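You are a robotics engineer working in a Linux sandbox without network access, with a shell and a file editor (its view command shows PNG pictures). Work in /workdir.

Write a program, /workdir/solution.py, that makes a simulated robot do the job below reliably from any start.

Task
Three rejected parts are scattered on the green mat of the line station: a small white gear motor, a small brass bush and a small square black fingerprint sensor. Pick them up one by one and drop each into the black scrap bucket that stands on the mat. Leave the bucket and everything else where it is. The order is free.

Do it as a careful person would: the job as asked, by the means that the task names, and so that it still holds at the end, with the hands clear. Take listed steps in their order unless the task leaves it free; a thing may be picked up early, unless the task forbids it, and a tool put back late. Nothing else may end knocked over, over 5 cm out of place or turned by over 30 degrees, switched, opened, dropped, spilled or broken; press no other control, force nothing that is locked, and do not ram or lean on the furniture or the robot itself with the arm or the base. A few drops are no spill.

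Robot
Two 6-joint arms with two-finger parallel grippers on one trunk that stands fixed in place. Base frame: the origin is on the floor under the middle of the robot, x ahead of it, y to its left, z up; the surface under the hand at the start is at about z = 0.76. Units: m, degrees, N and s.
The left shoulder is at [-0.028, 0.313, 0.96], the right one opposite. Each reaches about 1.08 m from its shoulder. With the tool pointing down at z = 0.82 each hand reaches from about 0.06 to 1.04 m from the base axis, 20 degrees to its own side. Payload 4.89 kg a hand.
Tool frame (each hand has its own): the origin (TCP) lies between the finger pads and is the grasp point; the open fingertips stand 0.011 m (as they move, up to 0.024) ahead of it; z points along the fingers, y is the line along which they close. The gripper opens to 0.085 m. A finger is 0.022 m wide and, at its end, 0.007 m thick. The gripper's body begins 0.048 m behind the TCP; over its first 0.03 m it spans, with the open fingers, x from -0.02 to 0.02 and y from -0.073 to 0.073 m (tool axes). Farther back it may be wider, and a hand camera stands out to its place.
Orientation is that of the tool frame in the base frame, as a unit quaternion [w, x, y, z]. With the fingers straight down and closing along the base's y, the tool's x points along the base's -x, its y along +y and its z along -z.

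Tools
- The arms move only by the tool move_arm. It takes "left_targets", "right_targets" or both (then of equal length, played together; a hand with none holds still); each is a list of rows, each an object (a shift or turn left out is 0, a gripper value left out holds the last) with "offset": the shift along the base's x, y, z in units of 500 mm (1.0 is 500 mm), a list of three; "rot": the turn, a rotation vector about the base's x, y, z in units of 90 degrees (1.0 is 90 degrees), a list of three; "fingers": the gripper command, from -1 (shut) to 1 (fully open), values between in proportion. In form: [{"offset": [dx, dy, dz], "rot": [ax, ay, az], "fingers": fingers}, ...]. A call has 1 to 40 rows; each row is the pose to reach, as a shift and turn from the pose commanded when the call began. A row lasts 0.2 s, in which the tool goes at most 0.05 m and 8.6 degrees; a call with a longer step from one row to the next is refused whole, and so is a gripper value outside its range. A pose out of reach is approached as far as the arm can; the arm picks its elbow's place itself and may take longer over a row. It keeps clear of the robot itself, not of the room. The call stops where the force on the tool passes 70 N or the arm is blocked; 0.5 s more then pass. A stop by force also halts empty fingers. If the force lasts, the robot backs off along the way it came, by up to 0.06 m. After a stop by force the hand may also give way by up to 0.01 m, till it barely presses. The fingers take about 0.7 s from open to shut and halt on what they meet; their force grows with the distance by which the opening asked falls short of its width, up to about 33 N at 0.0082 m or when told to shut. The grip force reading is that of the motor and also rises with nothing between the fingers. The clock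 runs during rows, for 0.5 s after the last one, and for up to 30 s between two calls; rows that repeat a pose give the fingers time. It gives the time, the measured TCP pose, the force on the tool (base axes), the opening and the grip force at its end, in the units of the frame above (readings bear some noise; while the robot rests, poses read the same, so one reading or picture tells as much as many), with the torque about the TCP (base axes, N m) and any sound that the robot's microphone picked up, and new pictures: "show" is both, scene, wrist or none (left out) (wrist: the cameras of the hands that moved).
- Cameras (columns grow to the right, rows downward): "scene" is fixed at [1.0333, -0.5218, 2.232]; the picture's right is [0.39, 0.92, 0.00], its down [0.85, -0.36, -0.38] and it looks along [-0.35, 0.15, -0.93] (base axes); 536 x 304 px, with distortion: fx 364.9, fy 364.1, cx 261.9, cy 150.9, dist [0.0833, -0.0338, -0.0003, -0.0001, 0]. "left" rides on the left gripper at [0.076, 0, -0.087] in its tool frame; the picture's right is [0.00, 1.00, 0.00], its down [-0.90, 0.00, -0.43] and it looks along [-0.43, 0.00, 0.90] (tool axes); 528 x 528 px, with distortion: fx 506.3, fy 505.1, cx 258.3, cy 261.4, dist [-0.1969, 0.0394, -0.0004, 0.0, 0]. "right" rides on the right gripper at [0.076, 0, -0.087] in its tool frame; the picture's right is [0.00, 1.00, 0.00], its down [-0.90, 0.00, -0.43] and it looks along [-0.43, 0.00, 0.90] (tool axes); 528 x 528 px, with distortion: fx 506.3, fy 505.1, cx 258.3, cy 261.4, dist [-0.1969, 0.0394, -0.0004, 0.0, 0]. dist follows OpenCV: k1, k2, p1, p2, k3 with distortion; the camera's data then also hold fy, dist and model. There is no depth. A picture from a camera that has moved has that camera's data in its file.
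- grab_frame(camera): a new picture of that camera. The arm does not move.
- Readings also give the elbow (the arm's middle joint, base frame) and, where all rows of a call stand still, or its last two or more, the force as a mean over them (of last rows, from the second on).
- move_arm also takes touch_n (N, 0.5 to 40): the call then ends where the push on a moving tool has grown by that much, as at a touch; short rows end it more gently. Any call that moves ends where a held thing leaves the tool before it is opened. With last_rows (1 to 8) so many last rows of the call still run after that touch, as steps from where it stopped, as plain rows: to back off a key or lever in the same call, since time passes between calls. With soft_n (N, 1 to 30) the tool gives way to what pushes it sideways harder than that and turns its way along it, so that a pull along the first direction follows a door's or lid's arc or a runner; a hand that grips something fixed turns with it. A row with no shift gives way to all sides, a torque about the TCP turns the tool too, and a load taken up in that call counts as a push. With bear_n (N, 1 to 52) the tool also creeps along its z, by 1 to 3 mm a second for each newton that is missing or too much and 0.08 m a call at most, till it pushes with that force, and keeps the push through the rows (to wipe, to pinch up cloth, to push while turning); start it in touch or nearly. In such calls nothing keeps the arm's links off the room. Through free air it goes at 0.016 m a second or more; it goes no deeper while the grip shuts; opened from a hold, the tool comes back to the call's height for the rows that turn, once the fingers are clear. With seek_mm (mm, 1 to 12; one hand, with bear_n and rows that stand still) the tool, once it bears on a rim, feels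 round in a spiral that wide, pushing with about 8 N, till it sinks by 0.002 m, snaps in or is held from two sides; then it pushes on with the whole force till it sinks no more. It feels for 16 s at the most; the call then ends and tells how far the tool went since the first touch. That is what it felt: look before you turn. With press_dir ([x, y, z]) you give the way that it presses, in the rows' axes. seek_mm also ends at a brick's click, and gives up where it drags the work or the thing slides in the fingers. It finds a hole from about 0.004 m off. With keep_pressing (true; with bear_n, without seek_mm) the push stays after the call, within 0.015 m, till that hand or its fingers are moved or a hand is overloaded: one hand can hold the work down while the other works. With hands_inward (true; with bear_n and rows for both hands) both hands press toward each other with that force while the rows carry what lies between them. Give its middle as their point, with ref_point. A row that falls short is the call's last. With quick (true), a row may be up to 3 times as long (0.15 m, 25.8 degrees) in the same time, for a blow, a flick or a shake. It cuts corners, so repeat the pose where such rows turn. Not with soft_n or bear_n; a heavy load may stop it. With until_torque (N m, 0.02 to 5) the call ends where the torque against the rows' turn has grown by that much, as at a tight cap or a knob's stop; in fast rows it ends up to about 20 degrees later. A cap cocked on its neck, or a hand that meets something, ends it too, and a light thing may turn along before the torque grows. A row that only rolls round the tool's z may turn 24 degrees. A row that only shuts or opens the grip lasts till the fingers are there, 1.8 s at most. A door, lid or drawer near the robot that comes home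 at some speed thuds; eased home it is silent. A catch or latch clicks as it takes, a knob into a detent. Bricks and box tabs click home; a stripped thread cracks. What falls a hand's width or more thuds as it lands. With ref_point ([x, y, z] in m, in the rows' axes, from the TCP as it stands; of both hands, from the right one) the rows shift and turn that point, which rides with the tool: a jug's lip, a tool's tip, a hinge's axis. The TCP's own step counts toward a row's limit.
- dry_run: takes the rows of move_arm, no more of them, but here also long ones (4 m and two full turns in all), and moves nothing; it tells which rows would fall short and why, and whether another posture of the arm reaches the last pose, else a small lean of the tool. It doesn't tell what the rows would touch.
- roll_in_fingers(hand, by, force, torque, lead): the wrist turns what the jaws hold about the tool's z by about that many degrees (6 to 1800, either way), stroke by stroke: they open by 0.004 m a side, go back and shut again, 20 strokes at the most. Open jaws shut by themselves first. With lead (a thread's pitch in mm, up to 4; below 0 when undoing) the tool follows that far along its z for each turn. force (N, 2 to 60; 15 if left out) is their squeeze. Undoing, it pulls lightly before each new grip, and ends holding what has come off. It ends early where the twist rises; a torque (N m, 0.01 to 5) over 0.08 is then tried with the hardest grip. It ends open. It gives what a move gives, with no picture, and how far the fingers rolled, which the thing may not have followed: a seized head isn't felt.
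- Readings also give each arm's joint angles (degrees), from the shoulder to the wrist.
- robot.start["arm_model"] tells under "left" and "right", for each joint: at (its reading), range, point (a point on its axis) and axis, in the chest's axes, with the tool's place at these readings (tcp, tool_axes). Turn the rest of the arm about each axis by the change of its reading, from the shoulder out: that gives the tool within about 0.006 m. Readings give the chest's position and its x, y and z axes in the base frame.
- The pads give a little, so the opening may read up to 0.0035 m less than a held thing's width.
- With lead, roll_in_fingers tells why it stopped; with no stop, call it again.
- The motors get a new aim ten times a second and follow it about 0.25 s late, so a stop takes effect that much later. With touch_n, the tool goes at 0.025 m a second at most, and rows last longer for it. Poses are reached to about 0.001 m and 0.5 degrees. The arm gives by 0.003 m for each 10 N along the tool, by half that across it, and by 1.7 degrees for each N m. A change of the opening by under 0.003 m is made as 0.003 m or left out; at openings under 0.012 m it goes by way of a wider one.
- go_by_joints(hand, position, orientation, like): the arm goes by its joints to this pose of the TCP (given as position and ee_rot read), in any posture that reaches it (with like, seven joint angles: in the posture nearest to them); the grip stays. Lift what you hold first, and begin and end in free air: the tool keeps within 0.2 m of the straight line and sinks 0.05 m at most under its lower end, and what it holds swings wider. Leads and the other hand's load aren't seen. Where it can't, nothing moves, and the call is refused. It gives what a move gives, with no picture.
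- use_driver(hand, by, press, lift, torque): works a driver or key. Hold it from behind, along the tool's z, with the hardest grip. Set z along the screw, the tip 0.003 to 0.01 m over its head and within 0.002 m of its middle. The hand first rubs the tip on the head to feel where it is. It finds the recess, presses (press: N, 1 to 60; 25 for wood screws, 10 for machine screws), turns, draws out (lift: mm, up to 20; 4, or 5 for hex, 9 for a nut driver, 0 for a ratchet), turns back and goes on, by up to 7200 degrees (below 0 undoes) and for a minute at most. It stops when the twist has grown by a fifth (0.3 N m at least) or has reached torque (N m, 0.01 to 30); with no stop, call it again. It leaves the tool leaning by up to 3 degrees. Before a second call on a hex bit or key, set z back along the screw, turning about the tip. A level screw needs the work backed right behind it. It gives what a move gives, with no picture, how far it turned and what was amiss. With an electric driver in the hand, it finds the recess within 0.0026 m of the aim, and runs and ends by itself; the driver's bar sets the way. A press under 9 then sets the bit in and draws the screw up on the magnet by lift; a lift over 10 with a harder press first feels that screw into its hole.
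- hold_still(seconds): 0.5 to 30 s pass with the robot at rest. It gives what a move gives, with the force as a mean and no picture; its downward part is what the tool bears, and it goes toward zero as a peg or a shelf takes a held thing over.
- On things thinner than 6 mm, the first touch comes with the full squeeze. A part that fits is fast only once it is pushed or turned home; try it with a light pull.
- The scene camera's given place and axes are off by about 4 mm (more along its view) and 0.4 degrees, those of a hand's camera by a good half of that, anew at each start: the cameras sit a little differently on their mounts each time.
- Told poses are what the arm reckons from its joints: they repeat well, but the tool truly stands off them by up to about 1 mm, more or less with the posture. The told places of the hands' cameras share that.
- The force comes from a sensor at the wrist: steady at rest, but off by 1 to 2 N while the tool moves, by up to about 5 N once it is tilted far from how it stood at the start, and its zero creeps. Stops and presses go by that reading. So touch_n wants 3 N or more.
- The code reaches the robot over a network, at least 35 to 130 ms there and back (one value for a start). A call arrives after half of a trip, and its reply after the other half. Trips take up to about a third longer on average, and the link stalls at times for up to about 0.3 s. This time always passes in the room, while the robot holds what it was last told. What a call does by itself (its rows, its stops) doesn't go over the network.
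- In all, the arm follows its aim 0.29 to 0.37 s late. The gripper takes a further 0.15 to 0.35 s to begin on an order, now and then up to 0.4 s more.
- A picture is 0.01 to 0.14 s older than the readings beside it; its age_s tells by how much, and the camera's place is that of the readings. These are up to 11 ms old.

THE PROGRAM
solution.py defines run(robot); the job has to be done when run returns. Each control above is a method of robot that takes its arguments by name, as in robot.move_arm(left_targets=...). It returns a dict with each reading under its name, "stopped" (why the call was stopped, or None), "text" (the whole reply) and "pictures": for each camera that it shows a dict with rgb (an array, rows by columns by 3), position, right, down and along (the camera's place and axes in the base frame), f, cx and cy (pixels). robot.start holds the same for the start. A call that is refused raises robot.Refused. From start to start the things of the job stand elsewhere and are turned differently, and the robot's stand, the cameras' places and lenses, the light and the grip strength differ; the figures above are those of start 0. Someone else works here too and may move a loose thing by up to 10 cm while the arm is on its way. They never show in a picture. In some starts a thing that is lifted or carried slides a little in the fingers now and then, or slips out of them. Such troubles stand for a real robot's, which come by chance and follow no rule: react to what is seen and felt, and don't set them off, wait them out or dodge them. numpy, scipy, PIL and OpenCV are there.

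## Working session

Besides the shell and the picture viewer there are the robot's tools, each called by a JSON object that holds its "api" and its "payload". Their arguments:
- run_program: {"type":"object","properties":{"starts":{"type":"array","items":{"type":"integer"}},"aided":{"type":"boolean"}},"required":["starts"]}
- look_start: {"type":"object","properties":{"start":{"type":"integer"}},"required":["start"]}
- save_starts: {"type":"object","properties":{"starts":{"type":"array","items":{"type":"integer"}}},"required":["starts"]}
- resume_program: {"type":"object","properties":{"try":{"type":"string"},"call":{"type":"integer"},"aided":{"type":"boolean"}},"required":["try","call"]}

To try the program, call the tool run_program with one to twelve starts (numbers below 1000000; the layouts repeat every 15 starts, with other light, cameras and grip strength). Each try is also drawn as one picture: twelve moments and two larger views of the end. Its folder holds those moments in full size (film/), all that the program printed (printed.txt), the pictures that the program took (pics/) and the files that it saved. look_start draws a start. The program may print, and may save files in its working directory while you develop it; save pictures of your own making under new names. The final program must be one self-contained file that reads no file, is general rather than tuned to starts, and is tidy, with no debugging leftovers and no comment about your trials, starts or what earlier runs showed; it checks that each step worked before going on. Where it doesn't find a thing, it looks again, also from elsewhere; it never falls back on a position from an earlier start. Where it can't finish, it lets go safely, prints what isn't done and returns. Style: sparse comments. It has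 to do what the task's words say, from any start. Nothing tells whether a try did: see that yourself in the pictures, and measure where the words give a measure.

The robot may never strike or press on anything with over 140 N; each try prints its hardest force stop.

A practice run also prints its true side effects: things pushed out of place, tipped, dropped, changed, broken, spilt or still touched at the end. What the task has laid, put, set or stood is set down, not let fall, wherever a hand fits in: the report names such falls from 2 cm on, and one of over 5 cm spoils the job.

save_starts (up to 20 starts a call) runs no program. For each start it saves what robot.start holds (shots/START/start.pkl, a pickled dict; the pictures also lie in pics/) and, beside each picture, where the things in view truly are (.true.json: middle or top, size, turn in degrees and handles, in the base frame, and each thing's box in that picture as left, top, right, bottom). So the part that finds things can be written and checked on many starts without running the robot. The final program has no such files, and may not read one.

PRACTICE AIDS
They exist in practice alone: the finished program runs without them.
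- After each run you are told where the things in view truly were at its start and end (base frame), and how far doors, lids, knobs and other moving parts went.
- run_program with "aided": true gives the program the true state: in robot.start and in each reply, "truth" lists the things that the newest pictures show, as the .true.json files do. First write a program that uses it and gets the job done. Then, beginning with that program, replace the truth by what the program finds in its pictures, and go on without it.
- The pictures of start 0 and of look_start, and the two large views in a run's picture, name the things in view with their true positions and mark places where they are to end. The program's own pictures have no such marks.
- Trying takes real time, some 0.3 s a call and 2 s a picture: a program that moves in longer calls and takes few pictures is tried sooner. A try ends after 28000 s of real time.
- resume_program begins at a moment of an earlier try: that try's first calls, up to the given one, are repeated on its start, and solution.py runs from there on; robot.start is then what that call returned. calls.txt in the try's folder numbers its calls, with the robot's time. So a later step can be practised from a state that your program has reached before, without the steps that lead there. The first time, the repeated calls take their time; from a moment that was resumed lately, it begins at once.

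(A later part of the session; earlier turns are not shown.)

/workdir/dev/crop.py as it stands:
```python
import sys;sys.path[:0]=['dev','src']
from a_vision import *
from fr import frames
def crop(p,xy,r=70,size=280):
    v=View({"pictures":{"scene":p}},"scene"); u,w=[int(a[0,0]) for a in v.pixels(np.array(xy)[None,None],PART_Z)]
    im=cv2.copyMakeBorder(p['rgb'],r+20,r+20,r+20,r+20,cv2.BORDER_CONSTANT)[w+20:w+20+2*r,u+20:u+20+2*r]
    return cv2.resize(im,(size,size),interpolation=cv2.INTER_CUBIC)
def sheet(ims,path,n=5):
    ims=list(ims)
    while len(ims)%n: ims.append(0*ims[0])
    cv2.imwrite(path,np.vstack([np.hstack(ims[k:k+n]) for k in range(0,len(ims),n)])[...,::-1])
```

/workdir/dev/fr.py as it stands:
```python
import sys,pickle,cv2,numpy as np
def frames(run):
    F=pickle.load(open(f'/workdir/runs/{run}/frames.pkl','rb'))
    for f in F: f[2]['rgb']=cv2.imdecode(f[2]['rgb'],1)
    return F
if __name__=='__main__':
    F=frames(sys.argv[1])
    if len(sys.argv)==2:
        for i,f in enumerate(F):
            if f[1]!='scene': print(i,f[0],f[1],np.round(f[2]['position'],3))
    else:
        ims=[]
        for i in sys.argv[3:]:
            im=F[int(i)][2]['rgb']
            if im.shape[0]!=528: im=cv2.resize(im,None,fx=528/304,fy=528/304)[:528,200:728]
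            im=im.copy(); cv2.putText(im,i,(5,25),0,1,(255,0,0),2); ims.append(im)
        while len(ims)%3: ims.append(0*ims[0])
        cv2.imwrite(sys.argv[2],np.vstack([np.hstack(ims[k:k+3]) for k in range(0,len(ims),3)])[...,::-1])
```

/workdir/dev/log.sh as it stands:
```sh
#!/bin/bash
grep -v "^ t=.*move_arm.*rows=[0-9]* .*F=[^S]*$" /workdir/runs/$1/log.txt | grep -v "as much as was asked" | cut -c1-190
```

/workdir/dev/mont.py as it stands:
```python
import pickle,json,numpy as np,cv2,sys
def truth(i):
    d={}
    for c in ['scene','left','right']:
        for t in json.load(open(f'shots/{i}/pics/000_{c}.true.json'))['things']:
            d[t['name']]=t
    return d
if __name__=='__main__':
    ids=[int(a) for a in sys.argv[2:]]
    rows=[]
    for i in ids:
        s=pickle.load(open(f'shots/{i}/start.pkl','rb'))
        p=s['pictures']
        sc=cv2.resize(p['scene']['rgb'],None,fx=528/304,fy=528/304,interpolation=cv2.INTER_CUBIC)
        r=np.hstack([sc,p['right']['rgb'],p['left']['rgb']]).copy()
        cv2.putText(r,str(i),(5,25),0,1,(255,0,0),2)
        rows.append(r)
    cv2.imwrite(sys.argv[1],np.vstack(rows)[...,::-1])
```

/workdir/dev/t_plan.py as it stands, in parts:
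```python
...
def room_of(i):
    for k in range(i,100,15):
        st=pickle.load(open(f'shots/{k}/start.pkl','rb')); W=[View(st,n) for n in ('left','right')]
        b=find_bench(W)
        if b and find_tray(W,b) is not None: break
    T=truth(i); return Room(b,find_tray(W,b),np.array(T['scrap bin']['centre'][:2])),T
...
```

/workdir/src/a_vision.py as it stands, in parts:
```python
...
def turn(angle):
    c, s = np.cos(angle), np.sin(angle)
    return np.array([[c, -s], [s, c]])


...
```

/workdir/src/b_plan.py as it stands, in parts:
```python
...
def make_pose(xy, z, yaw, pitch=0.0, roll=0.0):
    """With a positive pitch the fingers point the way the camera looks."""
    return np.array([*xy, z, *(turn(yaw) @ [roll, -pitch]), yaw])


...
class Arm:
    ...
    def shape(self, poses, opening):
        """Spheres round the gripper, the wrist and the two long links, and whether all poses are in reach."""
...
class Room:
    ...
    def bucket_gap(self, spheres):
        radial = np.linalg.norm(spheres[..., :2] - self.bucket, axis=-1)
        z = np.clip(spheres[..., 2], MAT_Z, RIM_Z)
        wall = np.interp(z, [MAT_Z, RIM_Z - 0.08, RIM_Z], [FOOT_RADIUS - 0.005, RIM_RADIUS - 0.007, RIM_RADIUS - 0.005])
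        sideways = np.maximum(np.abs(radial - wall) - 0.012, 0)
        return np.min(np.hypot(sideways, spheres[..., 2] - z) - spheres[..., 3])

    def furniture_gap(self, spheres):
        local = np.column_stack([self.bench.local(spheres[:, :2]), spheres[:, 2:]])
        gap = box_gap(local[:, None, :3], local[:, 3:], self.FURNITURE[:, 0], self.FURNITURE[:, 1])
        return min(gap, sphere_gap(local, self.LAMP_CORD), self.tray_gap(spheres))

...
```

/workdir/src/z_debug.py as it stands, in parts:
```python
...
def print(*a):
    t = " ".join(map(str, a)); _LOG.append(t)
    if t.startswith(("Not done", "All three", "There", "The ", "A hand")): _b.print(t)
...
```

```bash
cd /workdir && grep -B8 -A6 "blocked" runs/010_start107/log.txt | cut -c1-260; grep -n "blocked" runs/010_start107/calls.txt | cut -c1-400; dev/log.sh 010_start107 | sed -n '/TOUR END/,$p' | grep "^look\|^fetch" | sed -n '6,26p' | cut -c1-40 | tr '\n' ' '; echo; dev/log.sh 010_start101 | sed -n '/TOUR END/,$p' | grep "^look" | head -4;  dev/log.sh 010_start102 | sed -n '/^TOUR$/,/TOUR END/p' | cut -c1-150
```

```text
note() -> brass bush [ 0.447 -0.263] err [-1.  1.] a0 c289
plan(brass bush) -> left [ 0.451 -0.244  0.785] yaw 90 lean [ 8. 50.] w 0.021
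 t=554.9 move_arm left rows=11 [0.4627, -0.1678, 0.8486] open=0.0852 F=[1.3, 0.5, 1.8]  
look() -> #221 bucket [ 0.463 -0.379] err [-4.  0.]
note() -> brass bush [ 0.448 -0.265] err [ 0. -1.] a0 c1293
plan(brass bush) -> left [ 0.451 -0.246  0.785] yaw 90 lean [ 8. 50.] w 0.021
 t=561.4 move_arm left rows=1 [0.4628, -0.1678, 0.8487] open=0.0436 F=[1.0, 0.6, 1.7]  
 t=563.5 move_arm left rows=7 [0.4549, -0.2213, 0.8052] open=0.0436 F=[1.6, 1.0, 1.8]  
 t=568.0 move_arm left rows=16 [0.4529, -0.2403, 0.797] open=0.0436 F=[0.9, -0.2, 0.5]  STOP stopped in row 16 (left hand): the arm was blocked (forearm on something outside); the commanded pose is now t
   TEXT the left forearm leant on something, up to 78 N
   TEXT hardest press of base, trunk or arm so far: 77 N
   TEXT stops so far: 1
take() -> False
 t=568.9 move_arm left rows=1 [0.453, -0.2404, 0.7969] open=0.0436 F=[1.0, -0.5, 0.2]  
   TEXT hardest press of base, trunk or arm so far: 77 N
look() -> #91 bucket [ 0.466 -0.379] err look() -> #94 bucket [ 0.465 -0.379] err fetch(brass bush) -> False look() -> #97 bucket [ 0.465 -0.379] err look() -> #100 bucket [ 0.466 -0.379] er look() -> #103 bucket [ 0.466 -0.379] er look() -> #106 bucket [ 0.465 -0.38 ] er look() -> #109 bucket [ 0.465 -0.38 ] er fetch(brass bush) -> False look() -> #112 bucket [ 0.464 -0.38 ] er look() -> #115 bucket [ 0.465 -0.381] er look() -> #118 bucket [ 0.464 -0.38 ] er fetch(brass bush) -> False look() -> #121 bucket [ 0.465 -0.38 ] er look() -> #124 bucket [ 0.465 -0.38 ] er look() -> #127 bucket [ 0.465 -0.379] er look() -> #130 bucket [ 0.465 -0.378] er look() -> #133 bucket [ 0.465 -0.379] er look() -> #136 bucket [ 0.464 -0.379] er look() -> #139 bucket [ 0.464 -0.378] er fetch(brass bush) -> False 
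look() -> #72 bucket [ 0.726 -0.339] err [ 1. -1.]
look() -> #75 bucket [ 0.727 -0.339] err [ 2. -1.]
look() -> #78 bucket [ 0.727 -0.339] err [ 2. -1.]
look() -> #81 bucket [ 0.727 -0.339] err [ 2. -1.]
TOUR
look() -> #27 bucket [ 0.656 -0.479] err [2. 4.]
note() -> fingerprint sensor [ 0.475 -0.748] err [ 1. -2.] a0 c0; brass bush [ 0.448 -0.505] err [1. 0.] a0 c0
viewpoint out of reach [ 0.84 -0.58]
viewpoint out of reach [ 0.84 -0.37]
look() -> #30 bucket [ 0.656 -0.479] err [2. 4.]
note() -> 
look() -> #33 bucket [ 0.656 -0.479] err [2. 4.]
note() -> brass bush [ 0.444 -0.508] err [-3. -3.] a0 c0
look() -> #36 bucket [ 0.656 -0.48 ] err [2. 3.]
note() -> fingerprint sensor [ 0.475 -0.75 ] err [ 1. -4.] a0 c0; brass bush [ 0.447 -0.507] err [-0. -2.] a0 c0
look() -> #39 bucket [ 0.655 -0.48 ] err [1. 3.]
note() -> fingerprint sensor [ 0.474 -0.748] err [ 0. -2.] a0 c0
look() -> #42 bucket [ 0.655 -0.481] err [1. 2.]
note() -> fingerprint sensor [ 0.475 -0.752] err [ 1. -6.] a0 c0; brass bush [ 0.446 -0.508] err [-1. -3.] a0 c0
look() -> #45 bucket [ 0.656 -0.482] err [2. 1.]
note() -> 
look() -> #48 bucket [ 0.656 -0.481] err [2. 2.]
note() -> fingerprint sensor [0.742 0.007] err [268. 753.] a0 c114
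look() -> #51 bucket [ 0.657 -0.483] err [3. 0.]
note() -> 
look() -> #54 bucket [ 0.657 -0.482] err [3. 1.]
note() -> 
look() -> #57 bucket [ 0.656 -0.481] err [2. 2.]
note() -> 
look() -> #60 bucket [ 0.656 -0.48 ] err [2. 3.]
note() -> fingerprint sensor [ 0.474 -0.747] err [-0. -1.] a0 c0
look() -> #63 bucket [ 0.656 -0.48 ] err [2. 3.]
note() -> fingerprint sensor [ 0.475 -0.749] err [ 1. -3.] a0 c0; brass bush [ 0.446 -0.506] err [-1. -1.] a0 c0
look() -> #66 bucket [ 0.656 -0.48 ] err [2. 3.]
note() -> brass bush [ 0.447 -0.509] err [-0. -4.] a0 c0
look() -> #69 bucket [ 0.656 -0.479] err [2. 4.]
note() -> 
TOUR END
```

```bash
cd /workdir && python3 - <<'E'
import sys;sys.path[:0]=['dev','src']
from fr import frames
import cv2,numpy as np
from crop import sheet
ims=[]
for r,L in (('010_start107',(94,106,221,222)),('010_start101',(75,78)),('010_start102',(39,60,57))):
    F=frames(r)
    for i in L:
        im=F[i][2]['rgb'].copy(); cv2.putText(im,f'{r[-3:]} {i}',(5,25),0,.8,(255,0,0),2); ims.append(im)
sheet(ims,'/tmp/m.png',3)
E
cat runs/010_start107/calls.txt | grep -n " 56[0-9]\." | head; ls runs/010_start107/film
```

```text
368:368 561.4 s move_arm
369:369 563.5 s move_arm
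370:370 563.5 s grab_frame
371:371 568.0 s move_arm
372:372 568.9 s move_arm
00_0s.png
01_148s.png
02_293s.png
03_386s.png
04_441s.png
05_517s.png
06_597s.png
07_629s.png
08_662s.png
09_671s.png
10_697s.png
11_734s.png
```

View /tmp/m.png

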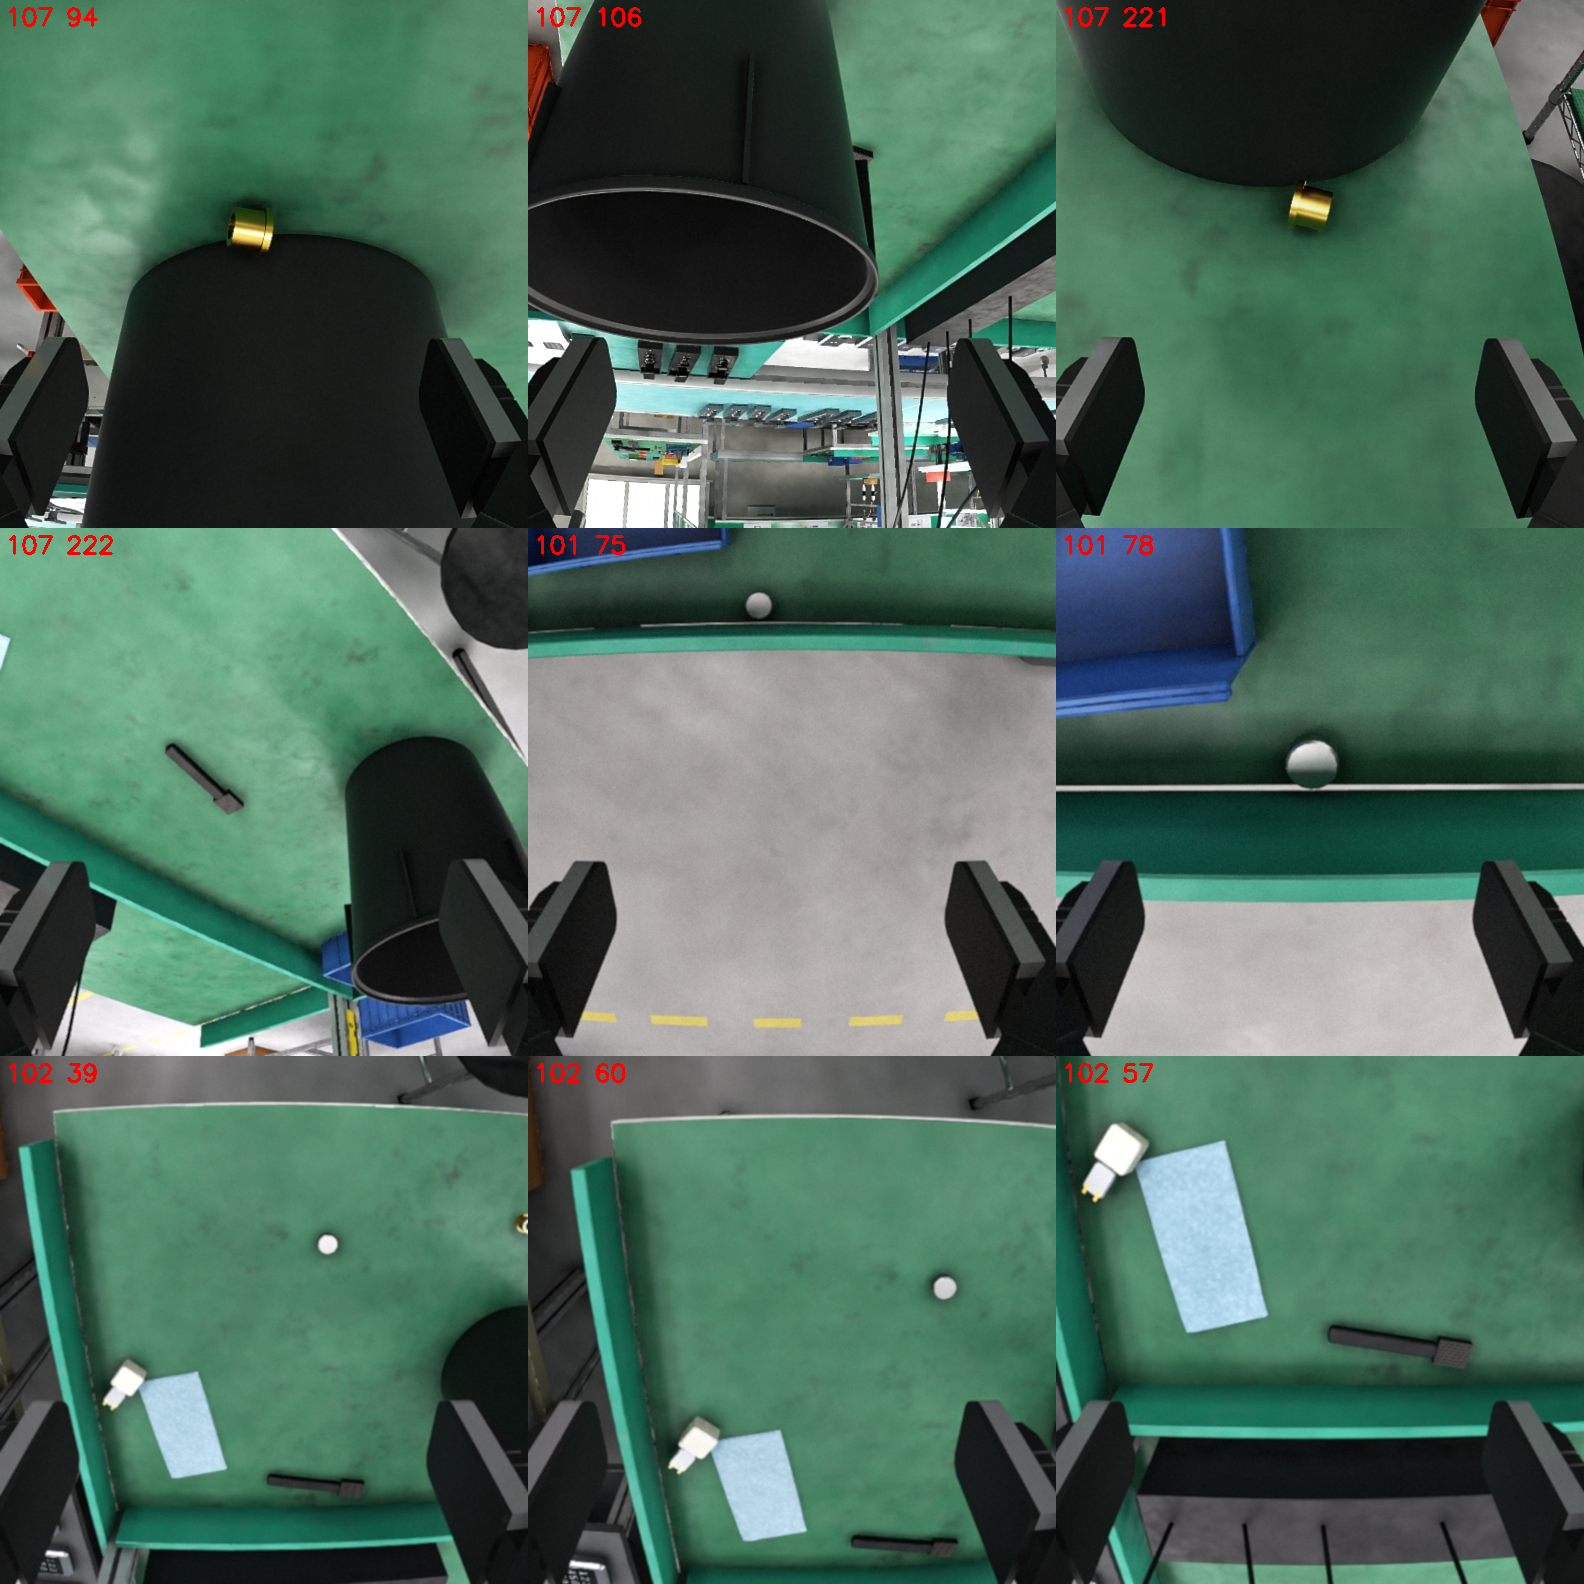

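```bash
cd /workdir && cat > /tmp/col.py <<'E'
import sys;sys.path[:0]=['dev']
from t_plan import *
from fr import frames
room,T=room_of(2); print(room.bench.origin,room.bench.angle)
a=arms[0]
pose=make_pose((0.4529,-0.2403),0.797,np.radians(90),np.radians(-50),np.radians(8.2))
print(np.degrees(turn(-pose[5])@pose[3:5]))
g,j,l,ok=a.shape(pose[None],.0436)
for nm,S in (('joints',j[0]),('links',l[0])):
    for s in S:
        gap=room.furniture_gap(s[None]); 
        if gap<.05: print(nm,s.round(3),round(gap,4),'bucket',round(room.bucket_gap(s[None]),3))
F=frames('010_start107')
for i in range(221,228): print(i,F[i][0],F[i][1])
cv2.imwrite('/tmp/m.png',cv2.resize(F[223][2]['rgb'],None,fx=2.5,fy=2.5,interpolation=cv2.INTER_CUBIC)[...,::-1])
E
python3 /tmp/col.py
```

```text
[0.321 0.044] 0.0
[ 8.2 50. ]
joints [ 0.42  -0.009  0.907  0.045] 0.0468 bucket 0.207
joints [0.398 0.006 0.892 0.045] 0.0261 bucket 0.227
joints [ 0.413 -0.004  0.902  0.045] 0.0399 bucket 0.213
joints [0.43  0.021 0.902 0.045] 0.0289 bucket 0.236
joints [0.448 0.045 0.902 0.045] 0.0251 bucket 0.259
joints [0.466 0.07  0.902 0.045] 0.0253 bucket 0.283
joints [0.484 0.094 0.902 0.045] 0.0313 bucket 0.308
joints [0.502 0.119 0.902 0.045] 0.044 bucket 0.333
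links [0.487 0.099 0.902 0.046] 0.0322 bucket 0.311
221 554.9 left
222 554.9 right
223 554.9 scene
224 563.5 left
225 579.6 left
226 579.6 right
227 579.6 scene
```

View /tmp/m.png

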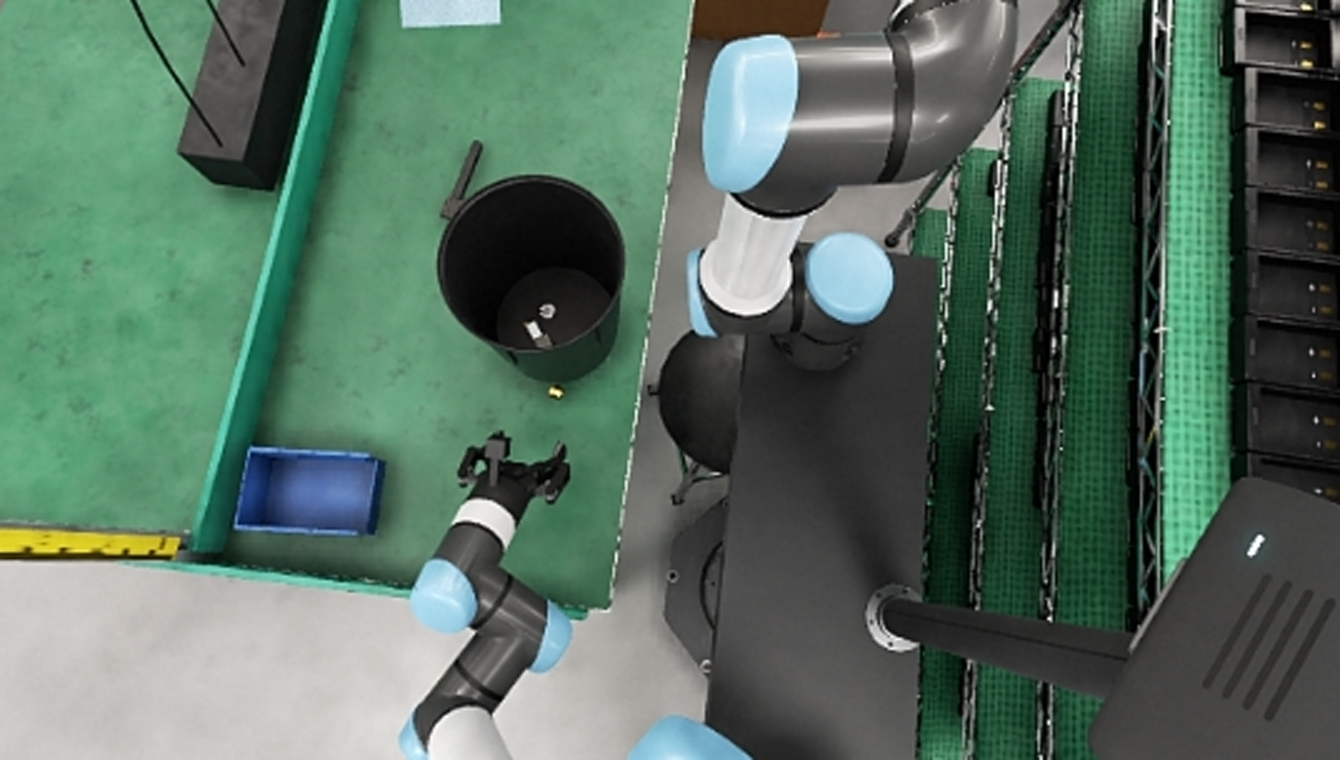

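```bash
cd /workdir && cat build.sh && cat src/a_vision.py
```

```text
#!/bin/bash
cd /workdir; cat src/a_vision.py src/b_plan.py src/c_job.py > solution.py
[ -n "$2" ] && cat src/y_$2.py >> solution.py
[ "$1" = dbg ] && cat src/z_debug.py >> solution.py
python3 -c "import ast;ast.parse(open('solution.py').read())" && wc -l solution.py
"""Put the gear motor, the brass bush and the fingerprint sensor into the scrap bucket."""
from collections import namedtuple

import cv2
import numpy as np
from scipy.spatial.distance import cdist
from scipy.spatial.transform import Rotation

MOTOR, BUSH, SENSOR = "gear motor", "brass bush", "fingerprint sensor"
LENGTH = {SENSOR: 0.022, BUSH: 0.021, MOTOR: 0.064}

MAT_Z = 0.76
MAT_DEPTH, MAT_WIDTH = 0.58, 1.10
WALL_HEIGHT, WALL_THICKNESS = 0.072, 0.015
TRAY_HEIGHT = 0.078
RIM_Z, RIM_RADIUS, FOOT_RADIUS = MAT_Z + 0.27, 0.121, 0.098
PART_Z = MAT_Z + 0.011

Part = namedtuple("Part", "name xy angle clutter distance")


# ---------------------------------------------------------------- seeing

def turn(angle):
    c, s = np.cos(angle), np.sin(angle)
    return np.array([[c, -s], [s, c]])


def grid(x0, x1, y0, y1, step):
    return np.stack(np.meshgrid(np.arange(x0, x1, step), np.arange(y0, y1, step), indexing="ij"), -1)


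def disk(radius):
    k = np.arange(-int(radius), int(radius) + 1)
    return (np.hypot(k[:, None], k) <= radius).astype(np.uint8)


class View:
    """One picture, its colours balanced on the mat, that can be sampled at points of the room."""

    def __init__(self, reply, camera):
        self.picture = picture = reply["pictures"][camera]
        self.position = np.array(picture["position"], float)
        self.axes = np.array([picture[k] for k in ("right", "down", "along")], float)
        rgb = cv2.GaussianBlur(picture["rgb"].astype(np.float32), (0, 0), 0.7)
        r, g, b = cv2.split(rgb)
        matlike = (g > 1.25 * r) & (g < 2.2 * r) & (g > 1.08 * b) & (g > 60)
        usual = np.array([0.61, 1.0, 0.79])
        mat = np.median(rgb[matlike], axis=0) if matlike.sum() > 2000 else 130 * usual
        self.rgb = (rgb / mat[1] * np.clip(usual * mat[1] / mat, 0.88, 1.14)).astype(np.float32)
        if camera != "scene":
            # The open fingers cover the lower corners.
            down, across = (np.indices(g.shape) - [[[picture["cy"]]], [[picture["cx"]]]]) / picture["f"]
            self.rgb[(down > 0.13) & (np.abs(across) > 0.29)] = np.nan

    def pixels(self, xy, z):
        p = self.picture
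        c = (np.dstack([xy, np.full(xy.shape[:2], z)]) - self.position) @ self.axes.T
        depth = np.maximum(c[..., 2], 1e-3)
        x, y = c[..., 0] / depth, c[..., 1] / depth
        r2 = x * x + y * y
        k1, k2, p1, p2, k3 = p.get("dist", np.zeros(5))
        gain = 1 + r2 * (k1 + r2 * (k2 + r2 * k3))
        u = (x * gain + 2 * p1 * x * y + p2 * (r2 + 2 * x * x)) * p["f"] + p["cx"]
        v = (y * gain + p1 * (r2 + 2 * y * y) + 2 * p2 * x * y) * p.get("fy", p["f"]) + p["cy"]
        return [np.where(r2 < 1.2, a, -9).astype(np.float32) for a in (u, v)]

    def sample(self, xy, z):
        return Colours(cv2.remap(self.rgb, *self.pixels(xy, z), cv2.INTER_LINEAR,
                                 borderMode=cv2.BORDER_CONSTANT, borderValue=(np.nan,) * 3))


class Colours:
    def __init__(self, rgb):
        r, g, b = cv2.split(rgb)
        self.seen = ~np.isnan(g)
        self.level = g
        self.green = (g - r > 0.17 * g + 0.02) & (g > b) & ((g > 0.36) | (g > 2.2 * r + 0.1))
        self.blue = (b > 1.3 * g + 0.03) & (b > 1.7 * r)
        self.dark = (np.maximum(g, b) < 0.42) & ~self.green & ~self.blue
        self.grey = (np.abs(g - r) < 0.15 * g + 0.04) & (np.abs(b - r) < 0.2 * g + 0.04)
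        self.brass = (r - b > 0.3 * r + 0.05) & (r > 0.85 * g)
        self.cream = (g > 0.9) & (r > 0.96 * b) & ~self.green


class Bench:
    """The mat's frame: origin at its front left corner, u to the back, v to the left."""

    def __init__(self, origin, angle):
        self.origin, self.angle = np.asarray(origin, float), angle

    def local(self, xy):
        return (xy - self.origin) @ turn(self.angle)

    def world(self, uv):
        return np.asarray(uv) @ turn(self.angle).T + self.origin

    def inset(self, xy):
        u, v = np.moveaxis(self.local(xy), -1, 0)
        return np.minimum(np.minimum(u, MAT_DEPTH - u), np.minimum(-v, v + MAT_WIDTH))


def green_edge(views, cells, z):
    """The row of cells at which green begins, and the number of columns that show it."""
    rise = np.zeros(len(cells))
    for view in views:
        colours = view.sample(cells, z)
        sign = np.where(colours.seen, 2.0 * colours.green - 1, np.nan)
        for k in range(1, 7):
            rise[6:-6] += np.nansum(sign[5 + k:len(cells) - 7 + k] - sign[6 - k:-6 - k], axis=1) / 12
    return int(rise.argmax()), rise.max()


def find_bench(views):
    cells = grid(0.15, 0.55, -0.9, -0.05, 0.002)[:, ::5]
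    fits = [(*green_edge(views, cells @ turn(a).T, MAT_Z), a) for a in np.radians(np.arange(-8, 8.1, 0.5))]
    row, front_votes, angle = max(fits, key=lambda fit: fit[1])
    front = cells[row, 0, 0] - 0.001
    cells = grid(front + 0.08, front + 0.5, -0.2, 0.25, 0.002)[::5, ::-1].swapaxes(0, 1)
    row, side_votes = green_edge(views, cells @ turn(angle).T, MAT_Z + WALL_HEIGHT)
    if front_votes < 25 or side_votes < 15:
        return None
    return Bench(turn(angle) @ [front, cells[row, 0, 1] + 0.001 - WALL_THICKNESS], angle)


def find_tray(views, bench):
    """Centre, half sizes and angle of the blue parts tray."""
    cells = bench.world(grid(0, MAT_DEPTH, -MAT_WIDTH, 0, 0.003))
    votes = np.zeros(cells.shape[:2], np.uint8)
    for view in views:
        votes |= view.sample(cells, MAT_Z).blue & view.sample(cells, MAT_Z + 0.06).blue
    count, labels, stats, _ = cv2.connectedComponentsWithStats(cv2.morphologyEx(votes, cv2.MORPH_OPEN, disk(2)))
    if count < 2 or stats[1:, cv2.CC_STAT_AREA].max() < 300:
        return None
    points = cells[labels == 1 + stats[1:, cv2.CC_STAT_AREA].argmax()]
    centre, size, angle = cv2.minAreaRect(points.astype(np.float32) * 1000)
    return np.array(centre) / 1000, np.array(size) / 2000 + 0.008, np.radians(angle)


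def find_bucket(views, bench, near=None):
    """The place at which the bucket's foot and rim best fit the black patch in all views."""
    step, pad, band = 0.003, RIM_RADIUS, 0.012
    cells = bench.world(grid(-pad, MAT_DEPTH + pad, -MAT_WIDTH - pad, pad, step))
    reach = np.arange(-46, 47) * step
    radius = np.hypot(reach[:, None], reach)
    filled, edged = np.zeros((2, *cells.shape[:2]), np.float32)
    weights = [min(1, 0.6 / (view.position[2] - MAT_Z)) ** 2 for view in views]
    for z, size in ((MAT_Z, FOOT_RADIUS), (RIM_Z - 0.004, RIM_RADIUS)):
        inside = (radius < size - 0.004) / np.sum(radius < size - 0.004)
        edge = np.sign(size - radius) * np.clip(1 - np.abs(radius - size) / band, 0, None)
        edge = np.where(edge > 0, edge / edge[edge > 0].sum(), edge / -edge[edge < 0].sum())
        colours = [view.sample(cells, z) for view in views]
        black = sum(w * c.dark for w, c in zip(weights, colours)).astype(np.float32)
        clear = sum(w * (c.green | c.blue) for w, c in zip(weights, colours)).astype(np.float32)
        filled += cv2.filter2D(black - 2 * clear, -1, inside) / 2
        edged -= cv2.filter2D(clear, -1, edge)
    possible = bench.inset(cells) > 0.04
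    if near is not None:
        possible &= np.linalg.norm(cells - near, axis=-1) < 0.15
    score = np.where(possible, filled + 2 * edged, -np.inf)
    best = np.unravel_index(score.argmax(), score.shape)
    return cells[best] if filled[best] > 0.5 and edged[best] > 0.25 else None


def measure(points):
    """Middle, direction of the broader end, length and width of a blob."""
    centroid = points.mean(0)
    axis = np.linalg.eigh(np.cov(points.T))[1][:, 1]
    angle = np.arctan2(axis[1], axis[0])
    local = (points - centroid) @ turn(angle)
    shift = (local[:, 0].min() + local[:, 0].max()) / 2
    return centroid + shift * axis, angle + np.pi * (shift > 0), *np.ptp(local, axis=0)


def identify(cells, blob, colours, slope):
    """Name, middle and direction of the part that the blob shows, or None.

    A slanted view draws the part out by its height times the slope.
    """
    points = cells[blob]
    along, across = np.ptp(points @ turn(np.arctan2(slope[1], slope[0])), axis=0)
    if 0.011 < across < 0.030 and 0.011 < along < 0.030 + 0.016 * np.linalg.norm(slope) and along + across > 0.03:
        if colours.brass[blob].mean() > 0.08:
            return BUSH, points.mean(0) + 0.004 * slope, 0.0
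        if colours.grey[blob].mean() > 0.55:
            return SENSOR, points.mean(0) + 0.001 * slope, 0.0
    elif colours.cream[blob].mean() > 0.2:
        step = np.linalg.norm(cells[1, 0] - cells[0, 0])
        shift = np.round(0.007 * slope / step).astype(int)
        footprint = cells[np.roll(blob, shift, (0, 1)) & np.roll(blob, -shift, (0, 1))]
        if len(footprint) * step ** 2 > 6e-4:
            xy, angle, length, width = measure(footprint)
            if 0.052 < length < 0.082 and 0.016 < width < 0.048:
                return MOTOR, xy, angle
    return None


def solid(mask, step):
    """The mask with small holes filled and thin lines removed."""
    mask = cv2.morphologyEx(mask.astype(np.uint8), cv2.MORPH_CLOSE, disk(0.002 / step))
    for outline in cv2.findContours(mask, cv2.RETR_LIST, cv2.CHAIN_APPROX_SIMPLE)[0]:
        if 0 < cv2.contourArea(outline, True) * step ** 2 < 0.001:
            cv2.drawContours(mask, [outline], 0, 1, -1)
    return cv2.morphologyEx(mask, cv2.MORPH_OPEN, disk(0.0035 / step))


def find_parts(view, bench):
    """The parts that lie on the mat in this view."""
    eye, height = view.position[:2], view.position[2] - PART_Z
    step = np.clip(height / 500, 0.0005, 0.001)
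    reach = max(1.25 * height, 0.3)
    u, v = bench.local(eye)
    cells = grid(max(u - reach, -0.02), min(u + reach, MAT_DEPTH + 0.02),
                 max(v - reach, -MAT_WIDTH - 0.02), min(v + reach, 0.02), step)
    if not cells.size:
        return []
    cells = bench.world(cells)
    colours = view.sample(cells, PART_Z)
    ground = colours.green | colours.blue
    on_mat = bench.inset(eye + (cells - eye) * (1 + (PART_Z - MAT_Z) / height)) > 0.002
    things = solid(on_mat & ~ground, step)
    # The second mask frees a part whose outline runs into something black.
    bright = solid(on_mat & ~ground & (colours.level > 0.62), step)
    parts, pad = [], int(0.01 / step)
    for mask in (things, bright):
        count, labels, stats, _ = cv2.connectedComponentsWithStats(mask)
        for i in range(1, count):
            left, top, w, h, area = stats[i]
            if not 1.3e-4 < area * step ** 2 < 4.5e-3:
                continue
            if min(left, top, mask.shape[1] - left - w, mask.shape[0] - top - h) < pad:
                continue
            blob = labels == i
            halo = cv2.dilate(blob.astype(np.uint8), disk(0.006 / step)).astype(bool)
            if not colours.seen[halo].all() or ground[halo & ~blob].mean() < 0.5:
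                continue
            offset = cells[blob].mean(0) - eye
            found = identify(cells, blob, colours, offset / height)
            if found and all(np.linalg.norm(found[1] - p.xy) > LENGTH[p.name] / 2 + 0.005 for p in parts):
                others = cells[::4, ::4][((things > 0) & colours.seen & ~halo)[::4, ::4]]
                clutter = others[np.linalg.norm(others - found[1], axis=1) < 0.07]
                parts.append(Part(*found, clutter, np.hypot(height, np.linalg.norm(offset))))
    return parts


def bucket_contents(view, bucket):
    """Points of the bucket's floor on which something shines."""
    cells = bucket + grid(-0.1, 0.1, -0.1, 0.1, 0.001)
    return cells[(view.sample(cells, PART_Z).level > 0.55) & (np.linalg.norm(cells - bucket, axis=-1) < 0.1)]
```

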